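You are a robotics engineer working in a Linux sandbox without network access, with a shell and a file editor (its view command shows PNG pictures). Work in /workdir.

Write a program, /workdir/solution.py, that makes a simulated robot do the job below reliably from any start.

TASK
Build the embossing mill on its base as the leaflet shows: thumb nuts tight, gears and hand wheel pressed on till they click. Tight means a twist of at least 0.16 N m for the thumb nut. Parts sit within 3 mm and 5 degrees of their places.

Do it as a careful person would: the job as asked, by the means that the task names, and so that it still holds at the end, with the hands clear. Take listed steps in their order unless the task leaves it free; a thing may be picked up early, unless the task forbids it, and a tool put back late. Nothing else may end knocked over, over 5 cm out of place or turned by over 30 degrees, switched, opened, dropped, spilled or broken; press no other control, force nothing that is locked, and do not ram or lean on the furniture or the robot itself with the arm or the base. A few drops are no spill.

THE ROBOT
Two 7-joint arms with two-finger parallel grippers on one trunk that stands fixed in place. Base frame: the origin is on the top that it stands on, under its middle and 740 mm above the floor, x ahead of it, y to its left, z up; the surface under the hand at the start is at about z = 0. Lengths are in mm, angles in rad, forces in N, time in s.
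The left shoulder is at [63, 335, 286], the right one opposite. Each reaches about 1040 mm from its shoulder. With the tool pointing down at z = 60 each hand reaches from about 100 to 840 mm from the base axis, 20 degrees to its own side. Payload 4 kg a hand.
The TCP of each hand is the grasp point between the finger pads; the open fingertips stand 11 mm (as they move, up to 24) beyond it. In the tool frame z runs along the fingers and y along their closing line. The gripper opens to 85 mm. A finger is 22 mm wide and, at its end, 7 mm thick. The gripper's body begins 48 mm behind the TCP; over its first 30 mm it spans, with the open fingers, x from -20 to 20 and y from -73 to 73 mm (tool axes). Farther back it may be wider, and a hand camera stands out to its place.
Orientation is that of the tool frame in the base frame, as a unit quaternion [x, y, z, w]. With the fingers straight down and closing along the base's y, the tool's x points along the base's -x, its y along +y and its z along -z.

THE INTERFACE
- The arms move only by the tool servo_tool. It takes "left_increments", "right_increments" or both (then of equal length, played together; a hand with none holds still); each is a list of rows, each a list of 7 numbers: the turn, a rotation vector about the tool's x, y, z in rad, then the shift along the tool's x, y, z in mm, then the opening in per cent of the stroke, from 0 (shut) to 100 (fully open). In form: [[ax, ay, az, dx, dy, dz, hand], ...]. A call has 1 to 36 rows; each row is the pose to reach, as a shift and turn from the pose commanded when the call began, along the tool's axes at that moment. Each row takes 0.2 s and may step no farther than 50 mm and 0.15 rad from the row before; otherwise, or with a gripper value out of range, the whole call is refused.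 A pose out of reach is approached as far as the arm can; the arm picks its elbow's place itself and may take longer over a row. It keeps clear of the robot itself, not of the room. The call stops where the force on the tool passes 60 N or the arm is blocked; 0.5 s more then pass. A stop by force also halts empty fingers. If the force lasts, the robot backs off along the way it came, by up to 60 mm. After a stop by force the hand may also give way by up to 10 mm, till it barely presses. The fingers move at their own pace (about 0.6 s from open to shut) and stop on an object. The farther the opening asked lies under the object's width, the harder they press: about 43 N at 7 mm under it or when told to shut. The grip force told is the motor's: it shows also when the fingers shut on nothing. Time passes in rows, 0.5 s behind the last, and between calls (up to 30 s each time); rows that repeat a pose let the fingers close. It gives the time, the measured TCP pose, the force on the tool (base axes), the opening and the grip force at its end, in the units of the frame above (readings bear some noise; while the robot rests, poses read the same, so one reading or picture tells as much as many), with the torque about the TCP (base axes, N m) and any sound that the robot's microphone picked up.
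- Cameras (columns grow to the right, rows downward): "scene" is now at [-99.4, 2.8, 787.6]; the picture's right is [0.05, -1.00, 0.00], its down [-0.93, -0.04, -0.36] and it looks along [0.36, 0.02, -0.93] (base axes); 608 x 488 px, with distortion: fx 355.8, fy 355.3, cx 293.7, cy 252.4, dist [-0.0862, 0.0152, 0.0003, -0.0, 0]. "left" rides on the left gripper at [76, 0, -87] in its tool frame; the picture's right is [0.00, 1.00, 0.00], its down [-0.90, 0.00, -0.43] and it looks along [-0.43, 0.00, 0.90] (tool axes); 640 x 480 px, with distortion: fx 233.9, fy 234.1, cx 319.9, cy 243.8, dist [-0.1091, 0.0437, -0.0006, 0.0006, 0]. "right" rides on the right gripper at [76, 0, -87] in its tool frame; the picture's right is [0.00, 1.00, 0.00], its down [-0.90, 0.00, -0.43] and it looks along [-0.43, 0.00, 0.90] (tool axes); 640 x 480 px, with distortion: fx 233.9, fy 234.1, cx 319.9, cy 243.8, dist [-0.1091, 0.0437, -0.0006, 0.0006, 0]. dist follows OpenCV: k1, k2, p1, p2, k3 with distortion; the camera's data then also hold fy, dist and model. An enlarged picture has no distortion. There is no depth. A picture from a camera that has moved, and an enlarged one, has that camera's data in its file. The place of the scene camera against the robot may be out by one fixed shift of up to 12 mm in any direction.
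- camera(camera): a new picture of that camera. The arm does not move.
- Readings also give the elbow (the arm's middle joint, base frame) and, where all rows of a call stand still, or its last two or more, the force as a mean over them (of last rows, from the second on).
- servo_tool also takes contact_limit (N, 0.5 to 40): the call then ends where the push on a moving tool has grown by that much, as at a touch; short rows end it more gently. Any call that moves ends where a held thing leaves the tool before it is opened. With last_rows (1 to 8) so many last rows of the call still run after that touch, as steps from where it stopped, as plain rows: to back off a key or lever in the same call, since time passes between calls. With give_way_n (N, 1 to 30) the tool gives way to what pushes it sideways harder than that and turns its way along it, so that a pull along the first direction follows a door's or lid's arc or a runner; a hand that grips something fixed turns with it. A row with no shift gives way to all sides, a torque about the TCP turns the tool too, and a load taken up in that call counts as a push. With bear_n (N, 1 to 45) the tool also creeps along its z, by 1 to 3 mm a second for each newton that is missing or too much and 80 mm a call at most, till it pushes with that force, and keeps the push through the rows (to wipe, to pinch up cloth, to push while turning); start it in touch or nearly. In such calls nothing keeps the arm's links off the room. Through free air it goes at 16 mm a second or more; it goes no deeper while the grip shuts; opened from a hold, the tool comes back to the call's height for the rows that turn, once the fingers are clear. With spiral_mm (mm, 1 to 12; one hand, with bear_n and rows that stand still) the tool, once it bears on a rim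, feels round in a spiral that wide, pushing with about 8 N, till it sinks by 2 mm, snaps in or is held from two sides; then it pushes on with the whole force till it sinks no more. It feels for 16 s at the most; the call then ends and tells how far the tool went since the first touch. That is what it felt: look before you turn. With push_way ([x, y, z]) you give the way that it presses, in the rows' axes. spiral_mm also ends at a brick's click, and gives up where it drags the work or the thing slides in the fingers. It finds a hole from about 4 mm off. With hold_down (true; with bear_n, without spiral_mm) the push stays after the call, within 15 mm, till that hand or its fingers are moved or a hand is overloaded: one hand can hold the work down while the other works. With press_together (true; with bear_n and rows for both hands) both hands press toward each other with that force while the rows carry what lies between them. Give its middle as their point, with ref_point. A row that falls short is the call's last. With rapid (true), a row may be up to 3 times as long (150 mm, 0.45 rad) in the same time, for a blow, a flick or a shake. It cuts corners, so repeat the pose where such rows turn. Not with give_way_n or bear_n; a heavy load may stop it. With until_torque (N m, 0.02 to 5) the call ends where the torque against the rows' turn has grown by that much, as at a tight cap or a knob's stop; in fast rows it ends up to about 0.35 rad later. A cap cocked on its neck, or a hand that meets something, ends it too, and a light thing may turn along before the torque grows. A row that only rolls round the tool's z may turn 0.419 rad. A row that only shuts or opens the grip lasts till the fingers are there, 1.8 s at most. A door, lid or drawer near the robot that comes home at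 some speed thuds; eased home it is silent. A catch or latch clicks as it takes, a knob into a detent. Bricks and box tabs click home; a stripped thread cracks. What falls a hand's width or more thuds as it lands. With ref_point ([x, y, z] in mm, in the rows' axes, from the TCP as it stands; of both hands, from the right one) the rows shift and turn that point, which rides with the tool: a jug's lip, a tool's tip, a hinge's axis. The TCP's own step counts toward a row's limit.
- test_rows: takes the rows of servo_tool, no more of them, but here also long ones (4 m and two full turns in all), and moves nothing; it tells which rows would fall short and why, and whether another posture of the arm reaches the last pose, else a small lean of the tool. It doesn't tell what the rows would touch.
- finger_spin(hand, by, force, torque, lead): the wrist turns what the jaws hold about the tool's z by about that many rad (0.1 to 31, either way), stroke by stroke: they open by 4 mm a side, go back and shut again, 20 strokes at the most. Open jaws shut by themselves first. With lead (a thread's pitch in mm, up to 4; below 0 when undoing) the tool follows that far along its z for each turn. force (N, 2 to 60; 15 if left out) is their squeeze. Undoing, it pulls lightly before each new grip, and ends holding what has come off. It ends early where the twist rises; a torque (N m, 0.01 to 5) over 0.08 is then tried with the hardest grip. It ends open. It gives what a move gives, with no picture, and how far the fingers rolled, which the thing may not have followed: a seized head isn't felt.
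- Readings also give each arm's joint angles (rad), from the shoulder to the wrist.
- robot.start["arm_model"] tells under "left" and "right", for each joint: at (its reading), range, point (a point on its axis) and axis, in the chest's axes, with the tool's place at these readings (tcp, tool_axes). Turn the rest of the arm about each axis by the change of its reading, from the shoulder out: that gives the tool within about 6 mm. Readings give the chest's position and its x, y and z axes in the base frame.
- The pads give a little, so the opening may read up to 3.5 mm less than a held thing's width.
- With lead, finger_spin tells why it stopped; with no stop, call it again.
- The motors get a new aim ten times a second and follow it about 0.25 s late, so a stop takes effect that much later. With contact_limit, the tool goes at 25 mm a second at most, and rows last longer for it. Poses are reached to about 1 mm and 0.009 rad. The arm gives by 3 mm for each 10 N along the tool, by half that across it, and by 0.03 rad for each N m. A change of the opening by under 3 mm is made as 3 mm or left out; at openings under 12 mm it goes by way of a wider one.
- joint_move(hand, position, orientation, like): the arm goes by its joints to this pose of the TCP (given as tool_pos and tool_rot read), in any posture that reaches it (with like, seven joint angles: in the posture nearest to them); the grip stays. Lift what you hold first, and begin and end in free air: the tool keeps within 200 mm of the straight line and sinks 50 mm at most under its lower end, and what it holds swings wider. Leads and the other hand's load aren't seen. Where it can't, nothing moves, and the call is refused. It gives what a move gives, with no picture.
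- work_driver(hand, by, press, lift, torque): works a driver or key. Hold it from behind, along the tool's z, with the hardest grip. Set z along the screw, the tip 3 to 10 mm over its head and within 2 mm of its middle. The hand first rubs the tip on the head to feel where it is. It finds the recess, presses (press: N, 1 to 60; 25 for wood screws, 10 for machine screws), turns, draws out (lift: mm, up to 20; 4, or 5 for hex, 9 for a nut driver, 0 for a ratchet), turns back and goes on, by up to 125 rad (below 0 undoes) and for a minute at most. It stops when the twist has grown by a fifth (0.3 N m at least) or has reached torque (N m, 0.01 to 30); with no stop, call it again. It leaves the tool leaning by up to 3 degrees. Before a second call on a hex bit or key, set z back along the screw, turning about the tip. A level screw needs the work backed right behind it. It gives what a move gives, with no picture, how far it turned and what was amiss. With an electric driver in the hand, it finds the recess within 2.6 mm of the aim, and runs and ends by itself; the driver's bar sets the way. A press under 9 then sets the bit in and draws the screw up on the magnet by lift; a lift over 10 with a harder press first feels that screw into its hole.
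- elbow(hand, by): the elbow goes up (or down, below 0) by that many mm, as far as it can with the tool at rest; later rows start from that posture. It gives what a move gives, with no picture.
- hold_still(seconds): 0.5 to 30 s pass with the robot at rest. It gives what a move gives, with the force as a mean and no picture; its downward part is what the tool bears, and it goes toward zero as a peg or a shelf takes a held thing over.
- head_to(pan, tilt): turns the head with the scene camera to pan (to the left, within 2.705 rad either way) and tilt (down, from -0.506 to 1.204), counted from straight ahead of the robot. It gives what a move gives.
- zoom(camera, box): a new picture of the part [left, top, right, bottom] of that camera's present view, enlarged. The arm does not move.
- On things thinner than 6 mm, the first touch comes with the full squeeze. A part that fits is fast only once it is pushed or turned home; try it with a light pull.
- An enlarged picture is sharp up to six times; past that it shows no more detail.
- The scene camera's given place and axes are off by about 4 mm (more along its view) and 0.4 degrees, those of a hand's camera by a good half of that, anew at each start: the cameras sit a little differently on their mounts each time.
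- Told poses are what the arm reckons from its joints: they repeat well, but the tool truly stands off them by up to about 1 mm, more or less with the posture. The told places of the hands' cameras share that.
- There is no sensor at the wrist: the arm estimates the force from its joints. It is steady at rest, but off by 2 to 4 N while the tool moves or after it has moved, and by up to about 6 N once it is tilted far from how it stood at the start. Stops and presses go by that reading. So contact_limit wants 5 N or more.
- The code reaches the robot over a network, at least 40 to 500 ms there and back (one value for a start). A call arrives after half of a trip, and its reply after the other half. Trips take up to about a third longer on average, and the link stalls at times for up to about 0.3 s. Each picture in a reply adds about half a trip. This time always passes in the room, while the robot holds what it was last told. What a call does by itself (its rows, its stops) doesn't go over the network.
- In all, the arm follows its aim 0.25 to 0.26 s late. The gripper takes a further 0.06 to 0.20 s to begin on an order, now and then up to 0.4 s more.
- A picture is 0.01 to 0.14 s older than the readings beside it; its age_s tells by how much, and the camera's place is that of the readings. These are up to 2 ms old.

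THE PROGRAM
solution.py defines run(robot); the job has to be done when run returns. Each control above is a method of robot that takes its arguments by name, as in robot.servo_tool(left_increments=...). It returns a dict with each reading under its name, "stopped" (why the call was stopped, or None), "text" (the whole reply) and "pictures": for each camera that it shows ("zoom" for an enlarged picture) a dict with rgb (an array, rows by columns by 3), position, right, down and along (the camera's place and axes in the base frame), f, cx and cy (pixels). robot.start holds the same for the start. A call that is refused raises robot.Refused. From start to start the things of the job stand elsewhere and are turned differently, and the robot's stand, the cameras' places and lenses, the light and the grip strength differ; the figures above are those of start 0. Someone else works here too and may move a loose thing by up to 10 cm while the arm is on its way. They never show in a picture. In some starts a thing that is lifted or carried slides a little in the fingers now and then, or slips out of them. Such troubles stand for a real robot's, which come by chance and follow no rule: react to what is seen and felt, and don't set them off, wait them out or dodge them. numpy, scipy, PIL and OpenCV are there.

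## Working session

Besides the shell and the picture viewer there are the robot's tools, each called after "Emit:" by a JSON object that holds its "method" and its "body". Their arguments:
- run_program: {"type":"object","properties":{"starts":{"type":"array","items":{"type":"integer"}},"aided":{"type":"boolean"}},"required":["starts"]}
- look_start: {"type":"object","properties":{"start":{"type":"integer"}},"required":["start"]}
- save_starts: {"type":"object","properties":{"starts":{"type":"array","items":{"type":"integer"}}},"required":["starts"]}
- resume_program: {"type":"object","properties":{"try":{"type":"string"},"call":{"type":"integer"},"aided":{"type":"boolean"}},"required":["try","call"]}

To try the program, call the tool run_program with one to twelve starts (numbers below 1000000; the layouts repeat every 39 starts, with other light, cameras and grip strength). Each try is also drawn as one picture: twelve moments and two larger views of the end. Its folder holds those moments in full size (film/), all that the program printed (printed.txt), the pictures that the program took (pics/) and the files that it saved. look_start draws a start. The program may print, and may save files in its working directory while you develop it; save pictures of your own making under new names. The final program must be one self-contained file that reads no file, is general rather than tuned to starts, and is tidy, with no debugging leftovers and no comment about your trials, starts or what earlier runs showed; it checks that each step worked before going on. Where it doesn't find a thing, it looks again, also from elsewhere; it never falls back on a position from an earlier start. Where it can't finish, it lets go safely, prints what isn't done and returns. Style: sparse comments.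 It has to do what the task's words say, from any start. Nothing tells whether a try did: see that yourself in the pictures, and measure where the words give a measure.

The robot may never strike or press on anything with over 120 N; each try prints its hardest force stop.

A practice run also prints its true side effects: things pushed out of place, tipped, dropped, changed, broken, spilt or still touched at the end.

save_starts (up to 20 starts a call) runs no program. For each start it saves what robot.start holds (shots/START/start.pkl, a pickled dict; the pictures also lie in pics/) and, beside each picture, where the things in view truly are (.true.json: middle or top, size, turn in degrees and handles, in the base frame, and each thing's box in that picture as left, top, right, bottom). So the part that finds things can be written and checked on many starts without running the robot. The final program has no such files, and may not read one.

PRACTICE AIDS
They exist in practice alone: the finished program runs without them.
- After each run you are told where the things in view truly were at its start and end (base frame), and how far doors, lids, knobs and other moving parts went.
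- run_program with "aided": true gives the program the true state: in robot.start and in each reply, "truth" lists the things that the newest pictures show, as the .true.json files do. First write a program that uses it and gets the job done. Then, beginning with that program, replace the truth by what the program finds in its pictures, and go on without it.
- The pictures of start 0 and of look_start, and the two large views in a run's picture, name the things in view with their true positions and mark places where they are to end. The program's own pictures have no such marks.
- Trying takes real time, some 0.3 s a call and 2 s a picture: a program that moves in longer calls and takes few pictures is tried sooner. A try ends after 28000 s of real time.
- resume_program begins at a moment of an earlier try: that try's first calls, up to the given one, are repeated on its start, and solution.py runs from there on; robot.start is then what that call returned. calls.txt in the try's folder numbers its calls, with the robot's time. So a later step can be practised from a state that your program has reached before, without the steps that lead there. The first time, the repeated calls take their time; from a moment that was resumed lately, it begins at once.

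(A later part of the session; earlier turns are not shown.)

```bash
cd /workdir && cat src/70_motion.py src/80_plan.py
```

```text
# ---------------------------------------------------------------- moving and looking

LINK_ROOM, TRAVEL_ROOM, RELEASE_SPARE = 10.0, 15.0, 7.0


class Slipped(Trouble):
    """The held part has left the fingers."""


class Link:
    """The robot, its newest readings and the clicks heard so far."""

    def __init__(self, robot):
        self.robot, self.readings, self.clicks = robot, dict(robot.start), 0

    def __call__(self, control, **arguments):
        try:
            reply = getattr(self.robot, control)(**{k: np.asarray(v).tolist() for k, v in arguments.items()})
        except self.robot.Refused as refusal:
            raise Trouble(f'{control} was refused: {refusal}')
        self.readings.update(reply)
        self.clicks += any(word in str(reply.get('heard')) for word in ('click', 'snap'))
        return reply


class Camera:
    def __init__(self, link, name):
        picture = link.readings['pictures'][name]
        self.link, self.name, self.mount, self.correction = link, name, camera_frame(picture), np.eye(4)
        self.matrix = np.array([[picture['f'], 0, picture['cx']], [0, picture['fy'], picture['cy']], [0, 0, 1]])
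        self.dist, self.size = np.array(picture['dist']), np.array(picture['rgb'].shape[1::-1])

    def view(self, points=None, blockers=(), carrier=np.eye(4)):
        """An enlarged picture that takes in the points as far as it can, or the whole field."""
        lo, hi = np.zeros(2), self.size
        if points is not None:
            local = carry(inv(carrier @ self.mount), points)
            local[:, 2] = np.maximum(local[:, 2], 0.55 * norm(local[:, :2], axis=1))
            pixels = cv2.projectPoints(local, 0 * Z, 0 * Z, self.matrix, self.dist)[0][:, 0]
            lo, hi = np.clip([pixels.min(0), pixels.max(0)], 0, self.size)
            extent = self.size * np.clip(((hi - lo) / self.size).max(), 1 / 6, 1)
            lo = np.clip((lo + hi - extent) / 2, 0, self.size - extent)
            hi = lo + extent
        picture = self.link('zoom', camera=self.name, box=np.r_[lo, hi].astype(int))['pictures']['zoom']
        return View(picture, self.correction, blockers)


def round_about(centre, radius):
    angles = spaced(0, 2 * pi, 0.5)
    return centre + radius * np.c_[np.cos(angles), np.sin(angles), 0 * angles]


def raised(pose, level):
    return shift(0, 0, max(0.0, level - pose[2, 3])) @ pose


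def sweep_room(points, poses, obstacles, limit):
    """The least distance from the obstacles and from the bench top, for points that ride along the poses."""
    cloud = np.vstack([carry(T, points) for T in poses])
    return distances(cloud, obstacles, limit).min(), cloud[:, 2].min()


class Arm:
    def __init__(self, link, side, world):
        start = link.readings
        self.link, self.side, self.world, self.other = link, side, world, None
        self.chain = Chain(start['arm_model'][side], frame(np.array(start['chest axes']).T, start['chest position']))
        self.camera = Camera(link, side)
        self.camera.mount = inv(self.tool) @ self.camera.mount
        self.opening, self.load, self.held, self.parked, self.setbacks = 85.0, None, None, False, []

    def read(self, what):
        return np.array(self.link.readings[f'{self.side}_{what}'])

    @property
    def tool(self):
        return frame(Rotation.from_quat(self.read('tool_rot')).as_matrix(), self.read('tool_pos'))

    @property
    def q(self):
        return self.read('joint angles')

    @property
    def gap(self):
        return float(np.clip(self.read('finger_gap'), 0, 85))

    def bodies(self):
        return [self.chain.column(), *self.chain.links(self.q), (hand_shape(round(self.gap)), self.tool)]

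    def obstacles(self, but=None, whole=True):
        """What this arm has to keep off; unless whole, the other arm is taken to be parked."""
        return self.world.obstacles(but or self.load) + (self.other.bodies() if whole else self.other.chain.stood_up())

    def look(self, points, mill=True):
        blockers = self.bodies() + self.other.bodies() + self.world.mast + self.world.furniture + self.world.built * mill
        return self.camera.view(points, blockers, self.tool)

    def viewpoint(self, target, turned, distance):
        pose = shift(target) @ turned
        return pose @ shift(-self.camera.mount[:3, 3] - distance * unit(Z - 0.25 * X))

    def play(self, poses, opening=None, settle=0, **options):
        """Runs through the poses; tells whether the last was reached. Only with options may the arm stop early."""
        self.opening, self.parked = self.opening if opening is None else min(opening, 85.0), False
        ahead = list(poses) or [self.tool]
        goal = ahead[-1]
        ahead += [goal] * settle
        while ahead:
            batch, ahead = ahead[:36], ahead[36:]
            steps = [inv(self.tool) @ T for T in batch]
            rows = [np.r_[rotvec(T), T[:3, 3], max(self.opening, 0) / 0.85] for T in steps]
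            stopped = self.link('servo_tool', **{f'{self.side}_increments': rows}, **options)['stopped']
            self.check_load()
            if self.load is None and 'left the tool' in str(stopped):
                # What the fingertips only pushed on counts as held, so its parting ends the call.
                rest = batch[int(np.argmin([apart(self.tool, T) + 300 * angle(self.tool, T) for T in batch])):] + ahead
                ahead, stopped = line(self.tool, rest[0]) + rest[1:], None
            elif stopped:
                break
        reached = apart(self.tool, goal) < 4 and angle(self.tool, goal) < 0.04
        if not reached and not options and (stopped or not self.straight(goal, settle=1, contact_limit=20)):
            raise Trouble(f'the {self.side} arm fell short: {stopped}')
        return reached and not stopped

    def check_load(self):
        if self.load is not None:
            self.load.pose = self.tool @ self.held
            if self.gap < self.opening + 3.5:
                name, self.load = self.load.kind.name, None
                raise Slipped(f'the {name} left the fingers')

    def straight(self, *ends, step=45.0, **options):
        return self.play(line(self.tool, *ends, step=step), **options)

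    def grip(self, opening):
        self.play([], opening, contact_limit=40)

    def let_go(self, away):
        self.load = None
        self.grip(self.gap + RELEASE_SPARE)
        self.straight(shift(away) @ self.tool, settle=1)

    def sight_load(self):
        """Finds how the part sits in the fingers, in which it may have slid or turned; tells how well it is seen."""
        kind, tool, found = self.load.kind, self.tool, []
        pose = self.load.pose = tool @ self.held
        view = self.camera.view(self.load.surround(1.3), [(hand_shape(round(self.gap), True), tool)] + self.world.built, tool)
        pads, sigma = tool @ shift(0, 0, 15), [4, 0.8, 4, 0.006, 0.08, 0.006, 0.1 if kind.round else 1e-4]
        starts = sorted(itertools.product((0, 6, -6, 12, -12, 18, -18), (0, 7, -6), (0, 0.15, -0.15, 0.32, -0.32)), key=lambda s: norm(np.multiply(s, (1, 1, 45))))
        for tried, (dx, dz, pivot) in enumerate(starts, 1):
            for look in kind.lookalikes if kind.round else HALF_TURN[:1]:
                def poses(x):
                    return [pads @ nudge(x) @ shift(dx, 0, dz) @ turn(Y * pivot) @ inv(pads) @ pose @ look @ turn(Z * x[6])]

                fitted = poses(align([view], kind.detail, poses, sigma, [4.5, 3.5, 3, 2, 1.5, 1, 0.6][2 * (tried == 1):]))[0]
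                slide = norm(carry(fitted, kind.shape.mid) - carry(pose, kind.shape.mid)) + 45 * norm(np.cross(fitted[:3, 2], pose[:3, 2]))
                score, share = edge_score(view, kind.detail, fitted)
                found.append((score * min(1, 0.4 + 0.75 * share) - 0.003 * slide, fitted))
            score, best = max(found, key=lambda f: f[0])
            if score > {1: 0.78, 12: 0.7, 45: 0.62}.get(tried, 1):
                break
        if score > 0.4:
            self.load.pose, self.held = best, inv(tool) @ best
        return score

    def room(self, poses, gap):
        return min(sweep_room(hand_shape(round(gap)).skin[::3], poses, self.obstacles(whole=False) + [self.chain.column()], 25))

    def press(self, way, force, opening=None, **options):
        """Pushes along the way with the force; tells how far the tool got."""
        start = self.tool
        self.play([start] * 3, opening, bear_n=force, push_way=way @ start[:3, :3], **options)
        return (self.tool - start)[:3, 3] @ way

    def options(self, first, then, obstacles, spare=0.0):
        """Postures at the first pose from which the arm can go straight on through the others, and what each costs."""
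        q = self.chain.postures(first)
        if not len(q):
            return q, np.zeros(0)
        track = self.chain.follow(q, line(first, *then, step=60))
        room = self.chain.clearance(track, obstacles).min(1)
        free = (room > LINK_ROOM + spare) & self.chain.within(track, spare / 150).all(1)
        return q[free], self.chain.awkward(track[free, -1]) + np.maximum(45 - room[free], 0) / 40

    def router(self):
        return Router(self, self.gap, self.obstacles(), self.load and (self.load.kind.shape, self.held))

    def travel(self, goal, then=(), opening=None):
        if opening is not None and abs(opening - self.gap) > 3:
            free = [pose for _, pose in self.router().lifts(self.tool) if self.room([pose], opening) > 5]
            if free and apart(free[0], self.tool) > 1:
                self.straight(free[0])
            self.grip(opening)
        self.play(self.router().rows(goal, then), settle=2)

    def park(self):
        """Stands the arm up, above the other one's work and out of the head's view."""
        inward = -np.sign(self.chain.shoulder[1])
        for bearing, lean in itertools.product((0.0, 0.5 * inward, -0.5 * inward), (-0.1, 0.1)):
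            if not self.parked:
                q = np.r_[bearing * self.chain.sign[0], lean, 0, 0.9, 0, 1.2, np.clip(self.q[6], -2.2, 2.2)]
                goal = self.chain.fk(q)[0][0]
                if len(self.options(goal, [], self.obstacles())[0]):
                    self.travel(goal)
                    self.parked = True


class Router:
    """Finds rows up, over and down to a goal that keep the hand and the links free and leave the moves after it open."""

    def __init__(self, arm, gap, obstacles, load=None):
        self.arm, self.chain, self.obstacles = arm, arm.chain, obstacles
        self.solid = obstacles + [arm.chain.column()]
        self.hand = self.body = hand_shape(round(gap)).skin[::3]
        if load:
            self.body = np.vstack([self.hand, carry(load[1], load[0].skin[::3])])
        self.least = np.clip(arm.chain.clearance(arm.q, obstacles) - 2, -0.5, LINK_ROOM)

    def lifts(self, pose):
        """Poses straight above this one with the hand in the open, and what each costs."""
        found, below = [], pose
        least = min(sweep_room(self.hand, [pose], self.solid, 3)[0] - 2, 1)
        for level in [pose[2, 3]] + [z for z in (90, 120, 150, 200, 250, 320, 420) if z > pose[2, 3] + 10]:
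            lifted = raised(pose, level)
            if sweep_room(self.hand, [below] + line(below, lifted, step=20), self.solid, 3)[0] < least:
                break
            room, lowest = sweep_room(self.body, [lifted], self.solid, 20)
            if min(room, lowest) > TRAVEL_ROOM:
                found.append(((level - pose[2, 3]) / 300 + max(70 - lowest, 0) / 25, lifted))
            below = lifted
        return found

    def landings(self, goal, then, spare=0.0):
        """Cost, posture and pose of the ways to come down to the goal and go on from it."""
        lifts = self.lifts(goal) if sweep_room(self.hand, [goal], self.solid, 3)[0] > 1 else ()
        return [(cost + more, q, end) for cost, end in lifts for q, more in zip(*self.arm.options(end, [goal, *then], self.obstacles, spare))]

    def leg(self, start, q, posture, end=None):
        """Rows that follow the tool as the joints go evenly to the posture; None where the hand would not be free."""
        steps = np.linspace(q, posture, 25)
        T = self.chain.fk(steps)[0]
        rows = np.r_[0, np.cumsum(np.maximum(apart(T[:-1], T[1:]) / 44, angle(T[:-1], T[1:]) / 0.13) + 1e-6)]
        at = np.linspace(0, rows[-1], 2 * int(rows[-1]) + 3)
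        T = self.chain.fk(np.stack([np.interp(at, rows, joint) for joint in steps.T], 1))[0]
        if min(sweep_room(self.body, T[1:-1], self.solid, 20)) > TRAVEL_ROOM - 1:
            return line(start, *T[2:-1:2], T[-1] if end is None else end)

    def follow(self, q, poses):
        track = self.chain.follow(q, poses)[0]
        if self.chain.clearance(track, self.obstacles).min() > self.least:
            return track[-1]

    def attempts(self, nodes, targets):
        """Pairs of a reached place and a target posture: the direct ones, then ones from ever new places on random detours."""
        def cost(node, target):
            return node[0] + target[0] + 0.3 * np.abs(target[1] - node[1]).max()

        yield from sorted(itertools.product(nodes, targets), key=lambda pair: cost(*pair))[:60]
        rng = np.random.default_rng(0)
        for _ in range(500):
            spent, q, start, rows = min((nodes[i] for i in rng.integers(len(nodes), size=2)), key=lambda n: n[0])
            toward = rng.uniform(0, 0.7) * (targets[rng.integers(len(targets))][1] - q)
            step = rng.uniform(0.4, 1.2) * rng.normal((0, -0.1, 0, -0.15, 0, 0.1, 0), (0.5, 0.25, 0.5, 0.25, 0.6, 0.5, 0.6))
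            leg = self.leg(start, q, np.clip(q + toward + step, self.chain.lo + 0.2, self.chain.hi - 0.2))
            q = self.follow(q, leg) if leg else None
            if q is not None:
                nodes.append((spent + len(leg) / 20, q, leg[-1], rows + leg))
                yield nodes[-1], min(targets, key=lambda target: cost(nodes[-1], target) + rng.uniform(0, 1.5))

    def rows(self, goal, then):
        arm, chain, nodes, targets, found = self.arm, self.chain, [], self.landings(goal, then), []
        if not targets:
            raise Trouble(f'the {arm.side} hand has no room')
        for cost, start in self.lifts(arm.tool):
            q = self.follow(arm.q, line(arm.tool, start))
            if q is not None:
                nodes.append((cost, q, start, line(arm.tool, start)))
        for (spent, q, start, rows), (_, posture, end) in self.attempts(nodes or [(0, arm.q, arm.tool, [])], targets):
            leg = self.leg(start, q, posture, end)
            q = None if leg is None else self.follow(q, leg + line(end, goal) + line(goal, *then, step=60))
            if q is not None:
                awkward, wanted = chain.awkward(np.array([q, posture]))
                found.append((awkward + (len(rows) + len(leg)) / 40, rows + leg + line(end, goal)))
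                if awkward < wanted + 0.6 or len(found) > 5:
                    break
        if not found:
            raise Trouble(f'the {arm.side} arm has no free way')
        return min(found, key=lambda f: f[0])[1]


# ---------------------------------------------------------------- choosing a grasp

TILTS = np.radians([0, 10, -10, 20, -20, 29, -29, 37, -37, 45, -45, 53, -53])
SLIDES, BITES = np.array([0, 3, -3, 6, -6, 9, -9, 15, -15, 22, -22, 30, -30.0]), np.array([19, 14, 10, 6, 2.5])
LOOK_HEIGHT, HOVER, LINK_SPARE = 85.0, 18.0, 4.0
Grasp = collections.namedtuple('Grasp', 'cost pose width')
Plan = collections.namedtuple('Plan', 'cost arm thing grasp pick opening seat twin release')


def grasps(kind, pose, thorough):
    """Tool poses, in the part's own frame, that take it from above as it lies; the soundest first."""
    found, back, centre = [], inv(pose), carry(pose, kind.shape.mid)
    floor = max(0.0, carry(pose, kind.shape.corners)[:, 2].min()) + (1.5 if thorough else kind.bare)
    for pinch in kind.pinches:
        axis, points = pose[:3, :3] @ pinch.axis, carry(pose, pinch.points)
        if abs(axis[2]) > 0.35:
            continue
        middle, full = points.mean(0), None
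        for tilt, y in itertools.product(TILTS, (axis, -axis)):
            z = unit(y * y[2] - Z)
            R = np.c_[np.cross(y, z), y, z] @ turn(Y * tilt)[:3, :3]
            u, _, w = ((points - middle) @ R).T
            under = np.abs(u - SLIDES[:, None]) < 10.6
            first = np.where(under, w, 1e3).min(1)
            lowest = middle[2] + SLIDES * R[2, 0] - 11 * abs(R[2, 0]) - (pinch.width / 2 + 14) * abs(R[2, 1]) - floor
            depth = np.minimum(first[:, None] + BITES, lowest[:, None] / -R[2, 2])
            held = under[:, None] & (w < depth[..., None])
            count = held.sum(-1)
            full = full or count[0, 2]
            mean_u, mean_w = (held @ v / np.maximum(count, 1) for v in (u, w))
            lever = (middle + mean_u[..., None] * R[:, 0] + mean_w[..., None] * R[:, 2] - centre) @ np.cross(y, z)
            cost = abs(tilt) + 1.5 * abs(axis[2]) + np.abs(lever) / 12 + np.abs(mean_u - SLIDES[:, None]) / 20
            cost += np.maximum(8 - (depth - mean_w), 0) / 8 + 1.5 * np.maximum(1 - count / max(full, 1), 0)
            cost[(count < 0.3 * max(full, 1)) | (depth - mean_w < 1.8) | (np.diff(depth, prepend=np.inf) == 0)] = np.inf
            for i, j in np.argwhere(cost < min(cost.min() + 2.5 - 3 * min(abs(tilt), 0.7) + 9 * thorough, 9)):
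                tool = frame(R, middle + SLIDES[i] * R[:, 0] + (depth[i, j] - fingertip(pinch.width)) * R[:, 2])
                found.append(Grasp(cost[i, j], back @ tool, pinch.width))
    return sorted(found, key=lambda g: g.cost)


class Planner:
    """Weighs ways for one arm to bring one thing to one of several places."""

    def __init__(self, arm, thing, thorough=False):
        self.arm, self.thing, self.kind, self.thorough, self.known = arm, thing, thing.kind, thorough, {}
        self.obstacles = arm.obstacles(but=thing, whole=False)
        self.solid = self.obstacles + [arm.chain.column()]

    def remembered(self, function, pose, grain, *more):
        key = function.__name__, np.round(pose[:3] / (0.02, 0.02, 0.02, grain) + 0.013).astype(int).tobytes(), *more
            self.known[key] = function(pose, *more)

    def strain(self, pose, way):
        """The least cost of a posture that brings the tool down to the pose, the last stretch along the way."""
        before = shift(way) @ pose
        costs = self.arm.options(raised(before, 120 if self.thorough else 200), [before, pose], self.obstacles, LINK_SPARE)[1]
        setbacks = sum(apart(T, pose) < 40 and angle(T, pose) < 0.5 for T in self.arm.setbacks)
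        return costs.min(initial=np.inf) + 1.5 * setbacks if setbacks < 3 else np.inf

    def room(self, poses, gap, more=()):
        room, lowest = sweep_room(hand_shape(round(gap)).skin, poses, self.solid + list(more), 8)
        return room if lowest > 0.5 else -1

    def pick(self, grasp):
        """The cost of taking the thing so, and the opening to come with."""
        tool = self.thing.pose @ grasp.pose
        cost = self.remembered(self.strain, tool, 25, (0, 0, LOOK_HEIGHT))
        if cost == np.inf:
            return cost, None
        best = np.inf, None
        for spare in (16, 8, 5) if self.thorough else (16, 8):
            gap = min(grasp.width + spare, 85)
            room = self.room([tool], gap)
            if room > 1.5 and self.room([shift(0, 0, h) @ tool for h in (0, 5, 10, 18)], gap, [self.thing.body]) > 1.5:
                room = min(room, self.room([shift(0, 0, h) @ tool for h in (10, 22, 36, 55, 80, 110)], gap))
                if room > 1.5:
                    best = min(best, (cost + 0.2 * max(6 - room, 0) + (16 - spare) / 20, gap), key=lambda b: b[0])
                if room >= 6:
                    break
        return best

    def place(self, tool, width, axis, entry, drop):
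        """The cost of leaving the thing with this pose of the tool, and how far short of it the fingers have to let go."""
        axis, gap = np.array(axis), width + RELEASE_SPARE
        strain = self.remembered(self.strain, tool, 25, tuple(np.round(axis * (entry + HOVER)))) if tool[2, 2] < 0.05 else np.inf
        if strain == np.inf or self.room([shift(axis * drop) @ tool], gap) < 1:
            return np.inf, None
        release = 0.0
        while (room := self.room([shift(axis * release) @ tool], gap)) < 1:
            release = min(drop, release + max(1.2 - room, 0.7))
        way = [shift(axis * h) @ tool for h in np.r_[np.arange(release + 8, entry, 16), entry + HOVER]]
        if self.room(way + [shift(0, 0, h) @ way[-1] for h in (25, 60, 110)], gap) < 1:
            return np.inf, None
        return strain + 0.06 * release + 0.1 * max(3 - room, 0), release

    def places(self, grasp, seats, twins, drop):
        """(cost, seat, twin) wherever the hand would come from above and keep off the bench; the cheapest first."""
        tools = (np.array(seats)[:, None] @ np.array(twins) @ grasp.pose).reshape(-1, 4, 4)
        lowest = tools[:, 2, 3] + (tools[:, 2, :3] @ hand_shape(round(grasp.width + RELEASE_SPARE)).corners.T).min(1) + drop
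        costs = 0.3 * np.abs(tools[:, 2, 1]) + 0.03 * angle(tools, self.thing.pose @ grasp.pose)
        fit = np.flatnonzero((tools[:, 2, 2] < 0.05) & (np.abs(tools[:, 2, 1]) < 0.75) & (lowest > 0.5))
        return [(costs[i], seats[i // len(twins)], twins[i % len(twins)]) for i in sorted(fit, key=costs.take)]

    def placing(self, grasp, places, entry, drop):
        """The cheapest (cost, seat, twin, release) for a grasp."""
        best = np.inf, None, None, None
        for least, seat, twin in places:
            if least < best[0] - 0.2:
                cost, release = self.remembered(self.place, seat @ twin @ grasp.pose, 0.7, grasp.width, tuple(np.round(seat[:3, 2], 3)), entry, drop)
                best = min(best, (cost + least, seat, twin, release), key=lambda b: b[0])
        return best

    def reachable(self, plan, entry):
        coming = Router(self.arm, plan.opening, self.obstacles + [self.thing.body])
        going = Router(self.arm, plan.grasp.width, self.obstacles, (self.kind.shape, inv(plan.grasp.pose)))
        over, down = (plan.seat @ shift(0, 0, h) @ plan.twin @ plan.grasp.pose for h in (entry + HOVER, plan.release))
        return coming.landings(shift(0, 0, LOOK_HEIGHT) @ plan.pick, [plan.pick], LINK_SPARE) and going.landings(over, [down], LINK_SPARE)

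    def plan(self, seats, twins, entry, drop, bound=np.inf):
        best, now, enough = None, self.arm.tool, np.inf
        for grasp in grasps(self.kind, self.thing.pose, self.thorough):
            if grasp.cost >= min(bound, enough):
                break
            tool = self.thing.pose @ grasp.pose
            cost = grasp.cost + 0.1 * angle(now, tool) * (not self.arm.parked)
            places = self.places(grasp, seats, twins, drop)
            if not places or cost + self.remembered(self.strain, tool, 25, (0, 0, LOOK_HEIGHT)) >= bound:
                continue
            if self.room([tool], min(grasp.width + 6, 85)) < 1:
                continue
            there, *where = self.placing(grasp, places, entry, drop)
            here, opening = self.pick(grasp) if cost + there < bound else (np.inf, None)
            plan = Plan(cost + there + here, self.arm, self.thing, grasp, tool, opening, *where)
            if plan.cost < bound and self.reachable(plan, entry):
                best, bound, enough = plan, plan.cost, min(enough, grasp.cost + 0.5)
        return best

    def sweeps(self, way, length):
        """(cost, arm, start, end) for the shut fingertips to come down behind the thing and push it along the way."""
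        points, middle = self.thing.points, self.thing.middle
        tight = min(distances(points, self.solid, 3).min(), 0) - 1
        if distances(points + np.arange(10, length + 1, 10)[:, None, None] * way, self.solid, 3).min() < tight:
            return
        rear = ((points - middle) @ way)[np.abs((points - middle) @ np.cross(Z, way)) < 16].min()
        for standoff, roll, tilt in itertools.product((16, 26), rolls(Z, 4), (0, 0.5, -0.5)):
            tips = (middle + (rear - standoff) * way) * (1, 1, 0) + Z * (max(points[:, 2].min(), 0) + 3 + 11 * abs(tilt))
            start = shift(tips) @ roll @ upright(np.arctan2(way[1], way[0]), tilt) @ shift(0, 0, -fingertip(0))
            end = shift(way * (length + standoff - 10)) @ start
            down, up = ([shift(0, 0, h) @ T for h in (0, 10, 22, 36, 55, 80, 110)] for T in (start, end))
            if self.room(down, 0, [self.thing.body]) > 1.5 and self.room(line(start, end, step=10) + up, 0) > 1.5:
                costs = self.arm.options(shift(0, 0, LOOK_HEIGHT) @ start, [start, end], self.obstacles, LINK_SPARE)[1]
                yield from ((cost + abs(tilt) + self.arm.parked, self.arm, start, end) for cost in np.sort(costs)[:1])
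```

```bash
cd /workdir && cat src/85_fit.py
```

```text
# ---------------------------------------------------------------- seating a part

class Fitting:
    """Slides the held part onto its seat; heights count from there, along the way it comes in."""

    def __init__(self, plan, seat):
        self.plan, self.seat, self.arm, self.thing, self.kind = plan, seat, plan.arm, plan.thing, plan.thing.kind
        self.world, self.place = plan.arm.world, plan.arm.world.mill @ seat

    @property
    def axis(self):
        return self.place[:3, 2]

    @property
    def height(self):
        return (inv(self.place) @ self.arm.tool @ self.arm.held @ inv(self.plan.twin))[2, 3]

    def tool_at(self, height):
        return self.place @ shift(0, 0, height) @ self.plan.twin @ inv(self.arm.held)

    def sight_seat(self):
        """The seat as this hand sees it from here, which takes out the arm's own small errors."""
        view = self.arm.look(carry(self.world.mill, BASE.shape.corners), mill=False)
        others = self.world.built[1:] + [self.thing.body]
        mill = fit_pose([view], BASE.shape, self.world.mill, [1, 1, 0.7, 0.002, 0.002, 0.004], [2.5, 2, 1.5, 1, 0.6], others=others)
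        self.place = mill @ self.seat

    def advance(self, target, slack, step, force):
        """Goes down to the target, feeling round for the way where the part stands on an edge above the slack."""
        for feel in (True, True, False):
            if self.height > target + 1:
                free = self.height > self.kind.entry + 1
                goal = self.tool_at(target) if free else shift(self.axis * (target - self.height)) @ self.arm.tool
                self.arm.straight(*[self.tool_at(self.kind.entry + 0.5)] * bool(free), goal, step=step, contact_limit=force)
            if self.height < slack:
                return True
            if feel:
                self.arm.press(-self.axis, 9, spiral_mm=3)
        return False

    def enter(self):
        end, slack = self.plan.release + 0.4, max(self.plan.release, self.kind.drop) + 2.5
        first = max(end, self.kind.entry - 20)
        return self.advance(first, max(first + 2.5, slack), 4, 8) and self.advance(end, slack, 45, 15)

    def withdraw(self):
        return self.axis * (self.kind.entry + HOVER - self.height)

    def offset(self):
        """How far from its seat the part is seen to be."""
        shape, thing, found = self.kind.shape, self.thing, []
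        view = self.arm.look(thing.surround(1.4), mill=False)
        others, seated = [body for body in self.world.built if body[1] is not thing.pose], self.place @ self.plan.twin
        for height in (0, 4, 9, 15):
            pose = fit_pose([view], shape, shift(self.axis * height) @ seated, [1, 1, 2, 0.02, 0.02, 0.01], [2.5, 2, 1.5, 1, 0.6], self.place, others)
            found.append((edge_score(view, shape, pose, others)[0] - 0.04 * (height > 0), pose))
        score, pose = max(found, key=lambda f: f[0])
        return score, inv(self.place) @ pose @ inv(self.plan.twin)

    def landed(self):
        """Whether a part that has left the fingers over its seat has slid on by itself."""
        if self.height < self.kind.entry - 6:
            return True
        score, offset = self.offset() if apart(self.arm.tool, self.tool_at(self.kind.entry)) < 40 else (0, None)
        return score > 0.55 and norm(offset[:2, 3]) < 4

    def adapt(self):
        """Fits the plan to how the part really sits in the fingers."""
        plan, grasp, drop = self.plan, self.plan.grasp._replace(pose=inv(self.arm.held)), self.kind.drop + 3
        if apart(grasp.pose, plan.grasp.pose) > 2.5 or angle(grasp.pose, plan.grasp.pose) > 0.05:
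            planner, twins = Planner(self.arm, self.thing), [T for T in self.kind.twins if angle(T, plan.twin) < 0.4]
            cost, _, twin, release = planner.placing(grasp, planner.places(grasp, [plan.seat], twins, drop), self.kind.entry, drop)
            if cost == np.inf:
                raise Trouble(f'the {self.kind.name} has slid too far in the fingers')
            self.plan = plan._replace(grasp=grasp, twin=twin, release=release)

    def insert(self):
        arm, kind = self.arm, self.kind
        self.adapt()
        arm.travel(self.tool_at(kind.entry + HOVER), [self.tool_at(self.plan.release)])
        for _ in range(3):
            arm.sight_load()
            self.adapt()
            self.sight_seat()
            arm.straight(self.tool_at(kind.entry + HOVER), self.tool_at(kind.entry + 5), settle=1)
            if self.enter():
                return
            arm.straight(shift(self.withdraw()) @ arm.tool, settle=1)
        raise Trouble(f'the {kind.name} does not go onto its seat')

    def pushes(self):
        """Openings and tool poses that bring the fingertips near the middle of the part's face, as the tool is turned and otherwise."""
        arm, shape = self.arm, self.kind.shape
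        face = shape.solids[0].hi[2] if self.kind.round else shape.box.hi[2]
        others = [self.place @ turn(Z * roll) @ turn(Y * (pi + tilt)) for roll in spaced(0, 2 * pi, 0.4) for tilt in (0, 0.4, -0.4, 0.75, -0.75)]
        for T in [arm.tool] + sorted((T for T in others if T[2, 2] < 0.05), key=lambda T: angle(T, arm.tool) + T[:3, 2] @ self.axis):
            turned, found, obstacles = frame(T[:3, :3]), [], arm.obstacles()
            for gap, x, y in itertools.product((16, 24, 0), (0, 3, -3, 6, -6), (0, 3, -3, 6, -6)):
                tips = carry(turned, [(side, 0, fingertip(gap)) for side in (-11, 11)])
                leading = np.average(tips, 0, np.exp(-tips @ self.axis))
                aside = np.cross(self.axis, np.cross(carry(turned, (x, y, 0)), self.axis))
                pose = shift(carry(self.place, (face + 3.5) * Z) - leading + aside) @ turned
                room = min(sweep_room(hand_shape(gap).skin, [shift(self.axis * h) @ pose for h in (0, 6, 12, 20, 28)], obstacles, 5))
                if room > 1:
                    found.append((np.hypot(x, y) / 3 + 3 * max(2.2 - room, 0) + 0.02 * abs(gap - 16), gap, pose))
            for _, gap, pose in sorted(found, key=lambda f: f[0])[:4:2]:
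                clear = shift(self.axis * (max(shape.box.hi[2], self.kind.entry) - 6)) @ pose
                if angle(T, arm.tool) < 0.05 or len(arm.options(clear, [pose], obstacles)[0]):
                    yield gap, clear, pose

    def push(self, gap, clear, pose):
        arm = self.arm

        def back():
            return shift(self.axis * max((clear - arm.tool)[:3, 3] @ self.axis, 0)) @ arm.tool

        if angle(arm.tool, pose) < 0.05:
            arm.straight(back(), clear)
            arm.grip(gap)
        else:
            arm.travel(clear, [pose], gap)
        arm.straight(shift(self.axis * -2) @ pose, step=5, contact_limit=7)
        self.bear()
        arm.straight(back(), settle=1)

    def bear(self):
        self.arm.press(-self.axis, 10)

    def home(self):
        score, offset = self.offset()
        return score < 0.55 or offset[2, 3] < 3.5

    def finish(self):
        self.arm.let_go(self.withdraw())
        if self.home():
            return True
        for push in itertools.islice(self.pushes(), 4):
            try:
                self.push(*push)
            except Trouble as trouble:
                print(f'{trouble}; trying another way')
            if self.home():
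                return True
        return False

    def run(self):
        try:
            self.insert()
        except Slipped:
            if not self.landed():
                raise
        self.thing.seat = self.seat
        self.thing.pose = self.world.mill @ self.seat @ self.plan.twin
        self.arm.load = None
        return self.finish()


class Screwing(Fitting):
    def enter(self):
        """A nut that is on its post stops where the thread begins."""
        return self.advance(1.5, THREAD + 3, 3, 6) and self.height > THREAD / 2

    @property
    def square(self):
        """Whether the fingers hold the nut so that they can spin it."""
        grasp = inv(self.arm.held)
        tips = carry(grasp, fingertip(self.arm.gap) * Z)
        return self.arm.gap > self.plan.grasp.width - 4 and grasp[2, 2] < -0.9993 and norm(tips[:2]) < 3 and 3 < tips[2] < 11

    def take_square(self):
        self.arm.let_go(self.withdraw())
        width, found = self.plan.grasp.width, []
        grasp = Grasp(0, shift(0, 0, NUT.bare + fingertip(width)) @ upright(0), width)
        for arm in (self.arm, self.arm.other):
            planner = Planner(arm, self.thing)
            cost, _, twin, _ = planner.placing(grasp, planner.places(grasp, [self.plan.seat], NUT.twins, 0), NUT.entry, 0)
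            found.append((cost + 2 * arm.parked, arm, twin))
        cost, arm, twin = min(found, key=lambda f: f[0])
        if cost == np.inf:
            raise Trouble('no hand can spin the nut')
        self.arm, self.plan, arm.held = arm, self.plan._replace(grasp=grasp, twin=twin), inv(grasp.pose)
        arm.other.park()
        arm.travel(self.tool_at(NUT.entry + HOVER), [self.tool_at(0)], width + 12)
        self.sight_seat()
        arm.straight(self.tool_at(NUT.entry + HOVER), self.tool_at(THREAD), contact_limit=9)
        arm.grip(width - 11)

    def spin(self, by):
        """Turns the nut on; tells whether it met the twist."""
        reply = self.arm.link('finger_spin', hand=self.arm.side, by=by, lead=PITCH, torque=TWIST)
        self.arm.opening = self.arm.gap
        return 'twist' in str(reply['stopped'])

    def finish(self):
        if not self.square:
            self.take_square()
        self.arm.press(-self.axis, 5)
        tight = any(self.spin(4 * pi) and self.spin(pi / 2) for _ in range(7))
        self.arm.straight(shift(self.withdraw()) @ self.arm.tool, settle=1)
        return self.home() and tight


class Clicking(Fitting):
    """The grip only slides the part on; the fingertips then push on its face till it clicks."""

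    def __init__(self, plan, seat):
        super().__init__(plan, seat)
        self.clicks = self.arm.link.clicks

    def enter(self):
        return self.advance(0, 5, 4, 8)

    def home(self):
        return self.arm.link.clicks > self.clicks

    def bear(self):
        for force in (24, 35, 45):
            if not self.home():
                self.arm.press(-self.axis, force)
        if not self.home():
            self.arm.straight(shift(self.axis * -3) @ self.arm.tool, step=0.5, settle=2, contact_limit=10)


FITTINGS = {NUT: Screwing, YELLOW_GEAR: Clicking, BLUE_GEAR: Clicking, WHEEL: Clicking}
```

```bash
cd /workdir && cat src/90_job.py; cat dev/hook.py; ls dev; cat dev/build.sh
```

```text
# ---------------------------------------------------------------- the job

class Job:
    def __init__(self, robot):
        self.link = Link(robot)
        self.world = World(robot.start['head pan, tilt'][0])
        self.head = Camera(self.link, 'scene')
        self.arms = left, right = [Arm(self.link, side, self.world) for side in ('left', 'right')]
        left.other, right.other = right, left
        self.fresh, self.doubts = [], []

    def overview(self, points=None, furnished=True):
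        blockers = self.world.mast + [body for arm in self.arms for body in arm.bodies()]
        return self.head.view(points, blockers + (self.world.furniture + self.world.built) * furnished)

    def use(self, arm):
        arm.other.park()
        return arm

    def circle(self, arm, offset):
        """Pictures of the bare base from all round."""
        mill = self.world.mill
        bearing = np.arctan2(*(mill[:3, 3] - arm.chain.shoulder)[1::-1]) + pi
        way = 1 if (arm.q[6] * arm.chain.sign[6] > 0) else -1
        for yaw, tilt, distance in ((-2.3, 0, 330), (-0.8, 0.3, 270), (0.8, -0.2, 290), (2.3, 0.15, 260)):
            try:
                arm.travel(arm.viewpoint(carry(mill, 40 * Z), upright(bearing + way * yaw + offset, tilt), distance))
            except Trouble:
                continue
            yield arm.look(carry(mill, BASE.shape.corners * 1.1), mill=False)

    def calibrate(self, arm):
        """Fits the hand camera's true seat, and the base, to that hand's pictures."""
        views = []
        for offset in (0.0, 0.4, -0.4):
            views += self.circle(arm, offset)
            found = hand_eye(views, self.world.mill)
            if found:
                arm.camera.correction, self.world.mill = found
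                for view in views:
                    view.pose = view.told @ arm.camera.correction
                return views
        raise Trouble(f'the base does not fit the pictures of the {arm.side} hand')

    def prepare(self):
        world = self.world
        whole = self.overview(furnished=False)
        world.mill = world.find_base(whole)
        close = self.overview(carry(world.mill, BASE.shape.corners * 1.3), False)
        world.mill = seen = fit_pose([close], BASE.shape, world.mill, [4, 4, 4, 0.005, 0.005, 0.02], [4, 3, 2, 1.5])
        world.face_triangle([close])
        world.find_room(whole)
        for arm in reversed(self.arms):
            world.face_triangle(self.calibrate(self.use(arm)))
        self.arms[0].park()
        seen = min((seen @ T for T in HALF_TURN), key=lambda T: norm(rotvec(inv(T) @ world.mill)))
        self.head.correction = inv(close.told) @ world.mill @ inv(seen) @ close.told
        world.find_room(self.overview(furnished=False))
        self.survey()
        rollers = [t.pose for t in world.things if t.kind in (PLAIN_ROLLER, PATTERNED_ROLLER)]
        if len(rollers) == 2 and norm(rollers[0][:3, 3] - rollers[1][:3, 3]) < 90:
            middle = (rollers[0][:2, 3] + rollers[1][:2, 3]) / 2
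            world.furniture.append((CRADLE, frame(rollers[0][:3, :3], (*middle, 0))))

    def survey(self):
        world = self.world
        (front, right), (back, left) = world.bench
        patches = [carry(world.mill, (x, y, 0)) for x in spaced(front, back, 400) for y in spaced(right, left, 400)]
        views = [self.overview(round_about(p, 270)) for p in patches]
        world.update(views, world.mill[:3, 3], 1000)
        return views

    def inspect(self, arm, place, radius, stray=None):
        view = arm.look(round_about(place, radius))
        self.fresh = self.world.update([view], place, radius, stray)
        return view

    def confirm(self, arm, thing):
        """Looks for a thing from where the hand is: at its place, then round about and lying otherwise, then leaning or perched."""
        def well_seen():
            return sum(t.score > 1.15 for t in self.world.known(thing.kind) if t is not thing)

        before = well_seen()
        self.inspect(arm, thing.middle, 120)
        for stray in (None, thing.kind)[:1 + (thing.kind in self.world.upset)]:
            if well_seen() <= before:
                self.world.upset.add(thing.kind)
                self.inspect(arm, thing.middle, 230, stray)
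        self.world.forget(thing)

    def revisit(self, thing):
        arm = self.peer(thing.middle)
        self.world.forget(thing)
        if arm:
            self.confirm(arm, thing)

    def cheapest(self, things, *target):
        best = None
        for thorough in (False, True):
            for arm, thing in itertools.product(sorted(self.arms, key=lambda a: a.parked), sorted(things, key=lambda t: t not in self.fresh)):
                # Parts close to the mill go first, since they get harder to reach as it grows.
                aside = np.clip(distances(thing.points, self.world.built[:1], 50).min(), 10, 50) / 25
                extra = 0.6 * arm.parked + 1.2 * (arm.parked or thing not in self.fresh) + 2 * max(1.3 - thing.score, 0) + aside
                plan = Planner(arm, thing, thorough).plan(*target, bound=best.cost - extra if best else np.inf)
                best = plan._replace(cost=plan.cost + extra) if plan else best
            if best:
                return best

    def seating(self, things, seats):
        kind = things[0].kind
        return self.cheapest(things, [self.world.mill @ seat for seat in seats], kind.twins, kind.entry, kind.drop)

    def laying(self, thing, rest, places):
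        return self.cheapest([thing], places, thing.kind.laid(rest), 20, 0)

    def discomfort(self, spots, thing):
        """How ill places on the bench suit the hands for taking the thing from there."""
        obstacles = self.world.obstacles(thing) + [arm.chain.column() for arm in self.arms]
        low, high = (distances(spots * (1, 1, 0) + z * Z, obstacles, 250) - thing.kind.shape.radius for z in (10, 100))
        near, far = np.sort([norm(spots[:, :2] - arm.chain.shoulder[:2], axis=1) for arm in self.arms], 0)
        cost = np.maximum(70 - low, 0) / 10 + np.maximum(150 - high, 0) / 40 + np.maximum(np.abs(near - 420) - 100, 0) / 25
        return cost + np.clip(far - 560, 0, 150) / 300 + 100 * ~self.world.over_bench(spots, 90)

    def clearings(self, thing):
        """Two open places on the bench, handy for the arms, as frames turned all round."""
        spots = np.array([(x, y, 0) for x in range(150, 600, 25) for y in range(-500, 501, 25)], float)
        way = norm((spots - thing.middle)[:, :2], axis=1)
        cost = self.discomfort(spots, thing) + way / 400 + (way < 40)
        first = spots[cost.argmin()]
        second = spots[np.argmin(cost + 100 * (norm(spots - first, axis=1) < 150))]
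        return [shift(spot) @ T for spot in (first, second) for T in rolls(Z, 8)]

    def leads_on(self, plan, seats):
        """Whether the thing, laid as planned, could be brought to a seat or turned nearer to upright."""
        thing, pose = plan.thing, plan.thing.pose
        thing.pose = plan.seat @ plan.twin
        rest = thing.kind.rest_of(thing.pose)
        onward = self.seating([thing], seats) or (rest and self.laying(thing, min(rest - 1, 1), self.clearings(thing)))
        thing.pose = pose
        return bool(onward)

    def regrasp(self, thing, seats):
        now = thing.kind.rest_of(thing.pose)
        for rest in sorted({0, min(now, 1), now}):
            places = self.clearings(thing)
            while len(places) > 10 and (plan := self.laying(thing, rest, places)):
                if self.leads_on(plan, seats):
                    return plan
                places = [place for place in places if place is not plan.seat]

    def choose(self, kind, seats):
        """A plan that brings a part of this kind to one of the seats or, failing that, to a better place on the bench."""
        things = sorted(self.world.known(kind), key=lambda t: t not in self.fresh)
        plan = self.seating(things, seats)
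        if plan:
            return plan, min(seats, key=lambda s: norm(self.world.mill @ s - plan.seat))
        return next(filter(None, (self.regrasp(thing, seats) for thing in things)), None), None

    def shove(self, thing):
        """Pushes a thing that no hand can take to a more open place."""
        moves = np.array([length * T[:3, 0] for length in (40, 80, 120) for T in rolls(Z, 16)])
        planners = [Planner(arm, thing) for arm in self.arms]
        for move in moves[np.argsort(self.discomfort(thing.middle + moves, thing) + norm(moves, axis=1) / 200)]:
            sweeps = [sweep for planner in planners for sweep in planner.sweeps(unit(move), norm(move))]
            for _, arm, start, end in sorted(sweeps, key=lambda s: s[0])[:2]:
                try:
                    self.use(arm).travel(shift(0, 0, LOOK_HEIGHT) @ start, [start, end], 0)
                except Trouble:
                    continue
                if arm.straight(start, contact_limit=9):
                    arm.straight(end, contact_limit=15)
                    thing.pose = shift((arm.tool - start)[:3, 3]) @ thing.pose
                arm.straight(*[shift(h * Z - 4 * unit(move)) @ arm.tool for h in (1, LOOK_HEIGHT)])
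                self.world.upset.add(thing.kind)
                return self.revisit(thing)
        raise Hopeless(f'no hand can take the {thing.kind.name}')

    def search(self, kind, count=1):
        """Looks for a missing part from the head, then with the hands: first where the head cannot see, then everywhere."""
        world, stray = self.world, kind if kind in self.world.upset else None
        world.upset.add(kind)
        for arm in self.arms:
            arm.park()
        spots = world.spots(35, 30)
        spots = spots[distances(spots, world.furniture + world.mast + [a.chain.column() for a in self.arms] + world.built[:1], 20) > 15]
        shown = np.any([view.shows(spots) for view in self.survey()], 0)
        if stray and len(world.known(kind)) < count and (arm := self.peer(carry(world.mill, POST_TOP * Z))):
            self.inspect(arm, carry(world.mill, 60 * Z), 180, stray)
        near = norm(spots[:, None] - spots, axis=2)
        for unseen in ((near[~shown] < 45).any(0), np.ones(len(spots), bool)):
            while unseen.any() and len(world.known(kind)) < count:
                worth = (near[:, unseen] < 130).sum(1) * unseen * np.exp(-(norm(spots - world.mill[:3, 3], axis=1) / 400) ** 2)
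                best = worth.argmax()
                arm = self.peer(spots[best])
                if arm:
                    unseen &= ~(self.inspect(arm, spots[best], 230, stray).shows(spots) & (near[best] < 170))
                unseen &= near[best] > 60
        if not world.known(kind):
            raise Hopeless(f'no {kind.name} is to be found')

    def peer(self, place):
        """Brings a hand's camera to where it sees the place; returns that arm, if there is one."""
        blockers = self.world.mast + self.world.furniture + self.world.built + [arm.chain.column() for arm in self.arms]
        around, found = round_about(place, 35), []
        for arm, tilt, yaw in itertools.product(self.arms, (0, -0.3, -0.6), spaced(-pi, pi, 0.7)):
            pose = arm.viewpoint(place, upright(yaw, tilt), 320)
            costs = arm.options(pose, [], arm.obstacles(whole=False))[1]
            eye = carry(pose, arm.camera.mount[:3, 3])
            hidden = np.any([shape.hides(carry(inv(T), around), carry(inv(T), eye), 0) for shape, T in blockers], 0).mean()
            if len(costs) and hidden < 0.7 and arm.room([shift(0, 0, h) @ pose for h in range(0, 120, 30)], 85) > 20:
                found.append((costs.min() + 4 * hidden - tilt + 0.6 * arm.parked + 0.15 * angle(arm.tool, pose), arm, pose))
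        for _, arm, pose in sorted(found, key=lambda f: f[0])[:5]:
            try:
                self.use(arm).travel(pose, opening=85)
                return arm
            except Trouble:
                continue

    def approach(self, kind, seats):
        """Brings a hand over a part and looks at it from close by; returns the plan for it, and its seat."""
        self.fresh = []
        for _ in range(10):
            if not self.world.known(kind):
                self.search(kind)
            plan, seat = self.choose(kind, seats)
            if plan is None:
                thing = min(self.world.known(kind), key=lambda t: t not in self.fresh)
                (self.shove if thing in self.fresh else self.revisit)(thing)
                continue
            arm, above = plan.arm, shift(0, 0, LOOK_HEIGHT) @ plan.pick
            if plan.thing in self.fresh and apart(arm.tool, above) < 50 and angle(arm.tool, above) < 0.4:
                return plan, seat
            try:
                self.use(arm).travel(above, [plan.pick], plan.opening)
            except Trouble as trouble:
                print(f'{trouble}; trying another way')
                arm.setbacks.append(plan.pick)
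                continue
            self.confirm(arm, plan.thing)
        raise Trouble(f'the {kind.name} cannot be approached')

    def take(self, plan):
        arm, thing, pick = plan.arm, plan.thing, plan.pick
        above = shift(0, 0, LOOK_HEIGHT) @ pick
        over = thing.kind.height(thing.pose) + 8 - carry(pick, hand_shape(round(plan.opening)).corners)[:, 2].min()
        aside = apart(arm.tool, above) > 4 or angle(arm.tool, above) > 0.05
        arm.straight(*[above] * bool(aside), shift(0, 0, over) @ pick, opening=plan.opening)
        if not arm.straight(pick, contact_limit=9):
            raise Trouble(f'something is in the way of the fingers at the {thing.kind.name}')
        arm.grip(max(plan.grasp.width - 11, 0))
        if abs(arm.gap - plan.grasp.width + 1) > 3.5:
            raise Trouble(f'the fingers did not close on the {thing.kind.name}')
        arm.load, arm.held = thing, inv(plan.grasp.pose)
        if arm.sight_load() < 0.4 and not arm.setbacks:
            arm.load = None
            raise Trouble(f'the {thing.kind.name} is not where the fingers expected it')

    def set_down(self, plan):
        arm, place = plan.arm, plan.seat @ plan.twin
        arm.travel(shift(0, 0, 30) @ place @ inv(arm.held), [place @ inv(arm.held)])
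        arm.sight_load()
        arm.straight(shift(0, 0, 10) @ place @ inv(arm.held))
        arm.straight(shift(0, 0, -1.5) @ place @ inv(arm.held), step=2, contact_limit=6)
        arm.let_go(70 * Z)

    def unload(self, arm):
        """Puts what the hand holds back on the bench."""
        thing = arm.load
        if thing.points[:, 2].min() < 10 and thing.overlap(self.world.built) < 0:
            return arm.let_go(70 * Z)
        arm.sight_load()
        kind, grasp, planner = thing.kind, Grasp(0, inv(arm.held), arm.gap), Planner(arm, thing)
        for rest in sorted(range(len(kind.rests)), key=lambda i: (i > 0, i != kind.rest_of(thing.pose))):
            cost, *where = planner.placing(grasp, planner.places(grasp, self.clearings(thing), kind.laid(rest), 6), 20, 6)
            if cost < np.inf:
                return self.set_down(Plan(cost, arm, thing, grasp, None, None, *where))
        raise Trouble(f'there is no place to put the {kind.name} down')

    def recover(self, plan):
        """Frees the hand after a mishap and looks where the part now is."""
        arm, thing = plan.arm, plan.thing
        self.world.upset.add(thing.kind)
        if arm.load:
            self.unload(arm)
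        elif arm.room([arm.tool], arm.gap) < TRAVEL_ROOM or arm.tool[2, 3] < 90:
            arm.grip(max(arm.opening, plan.opening))
            arm.straight(shift(0, 0, 70) @ arm.tool, contact_limit=20)
        count = len([t for t in self.world.known(thing.kind) if t is not thing]) + 1
        thing.pose = shift(0, 0, 15 - thing.middle[2]) @ thing.pose
        self.revisit(thing)
        if len(self.world.known(thing.kind)) < count:
            self.search(thing.kind, count)

    def fit(self, kind, seats):
        """Brings one part of the kind onto one of the seats; tells whether it was found to sit right."""
        plan = None
        for arm in self.arms:
            arm.setbacks = []
        for _ in range(16):
            try:
                if plan:
                    self.recover(plan)
                    plan = None
                plan, seat = self.approach(kind, seats)
                self.take(plan)
                if seat is not None:
                    return FITTINGS.get(kind, Fitting)(plan, seat).run()
                self.set_down(plan)
                plan = None
            except Trouble as trouble:
                print(f'{trouble}; trying again')
                if plan and plan.thing.seat is not None:
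                    return False
                if plan and not isinstance(trouble, Slipped):
                    plan.arm.setbacks.append(plan.seat @ plan.twin @ plan.grasp.pose if plan.arm.load else plan.pick)
        raise Hopeless(f'the {kind.name} could not be fitted')

    def open_seats(self, seats):
        return [s for s in seats if not any(t.seat is s for t in self.world.things)]

    def build(self):
        self.prepare()
        for kind, seats in STEPS:
            for _ in seats:
                if not self.fit(kind, self.open_seats(seats)):
                    self.doubts.append(kind.name)

    def clear_hands(self):
        for arm in self.arms:
            try:
                if arm.load:
                    self.unload(arm)
                arm.park()
            except Trouble as trouble:
                print(trouble)


def run(robot):
    job = Job(robot)
    try:
        job.build()
    except (Trouble, Hopeless) as trouble:
        print(f'Stopped: {trouble}.')
    job.clear_hands()
    missing = [f'{len(job.open_seats(seats))} x {kind.name}' for kind, seats in STEPS if job.open_seats(seats)]
    for heading, names in (('Not fitted', missing), ('Not found to be fully home', job.doubts)):
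        if names:
            print(f'{heading}: {", ".join(names)}.')
    if not missing and not job.doubts:
        print('The mill is built.')
# practice only: lets go of the part at a random point of some carries, to exercise the recovery
_play = Arm.play; _RNG = np.random.default_rng(int(time.time() * 1000) % 2**31 + os.getpid())
def _play2(arm, poses, opening=None, settle=0, **o):
    cfg = _CMD.get('cfg', {}); poses = list(poses)
    if arm.load is not None and settle == 2 and not o and len(poses) > 3 and _CMD['drops'] < 1 and _CMD['step'] in cfg.get('dropsteps', range(21)) and _RNG.random() < cfg.get('drop', 0):
        _CMD['drops'] += 1
        k = 1 + int(_RNG.random() ** cfg.get('early', 1.5) * min(len(poses) - 2, 30)); steps = [inv(arm.tool) @ T for T in poses[:k + 2]]
        rows = [np.r_[rotvec(T), T[:3, 3], min(arm.gap + 14, 85) / 0.85 if i >= k else max(arm.opening, 0) / 0.85] for i, T in enumerate(steps)]
        arm.link('servo_tool', **{f'{arm.side}_increments': rows + rows[-1:] * 2})
        log('PRINT', f'DROP {k}/{len(poses)}', carry(inv(arm.world.mill) @ arm.tool @ arm.held, arm.load.kind.shape.mid).round())
        return _play(arm, [], contact_limit=40)
    return _play(arm, poses, opening, settle, **o)
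Arm.play = _play2
basic.py
basic2.py
build.sh
cfg.txt
col.py
dims.py
dims2.py
dims3.py
dims4.py
dry.py
dry_patch.py
ed.py
exp.py
feas.py
harness.py
hook.py
kin.py
kin0.py
l
lay.py
load.py
main_exp.py
main_steps.py
main_survey.py
meas.py
mkworlds.py
mont.py
rol.py
s
show.py
sl.py
surv.py
t1.py
t10.py
t2.py
t3.py
t4.py
t5.py
t6.py
t7.py
t8.py
t9.py
ups.py
worlds
zm.py
zs.py
#!/bin/bash
cd /workdir
if [ -z "$1" ]; then cat src/*.py > solution.py; else cat src/*.py dev/harness.py dev/main_$1.py > solution.py; fi
python3 -m py_compile solution.py && wc -l solution.py
```

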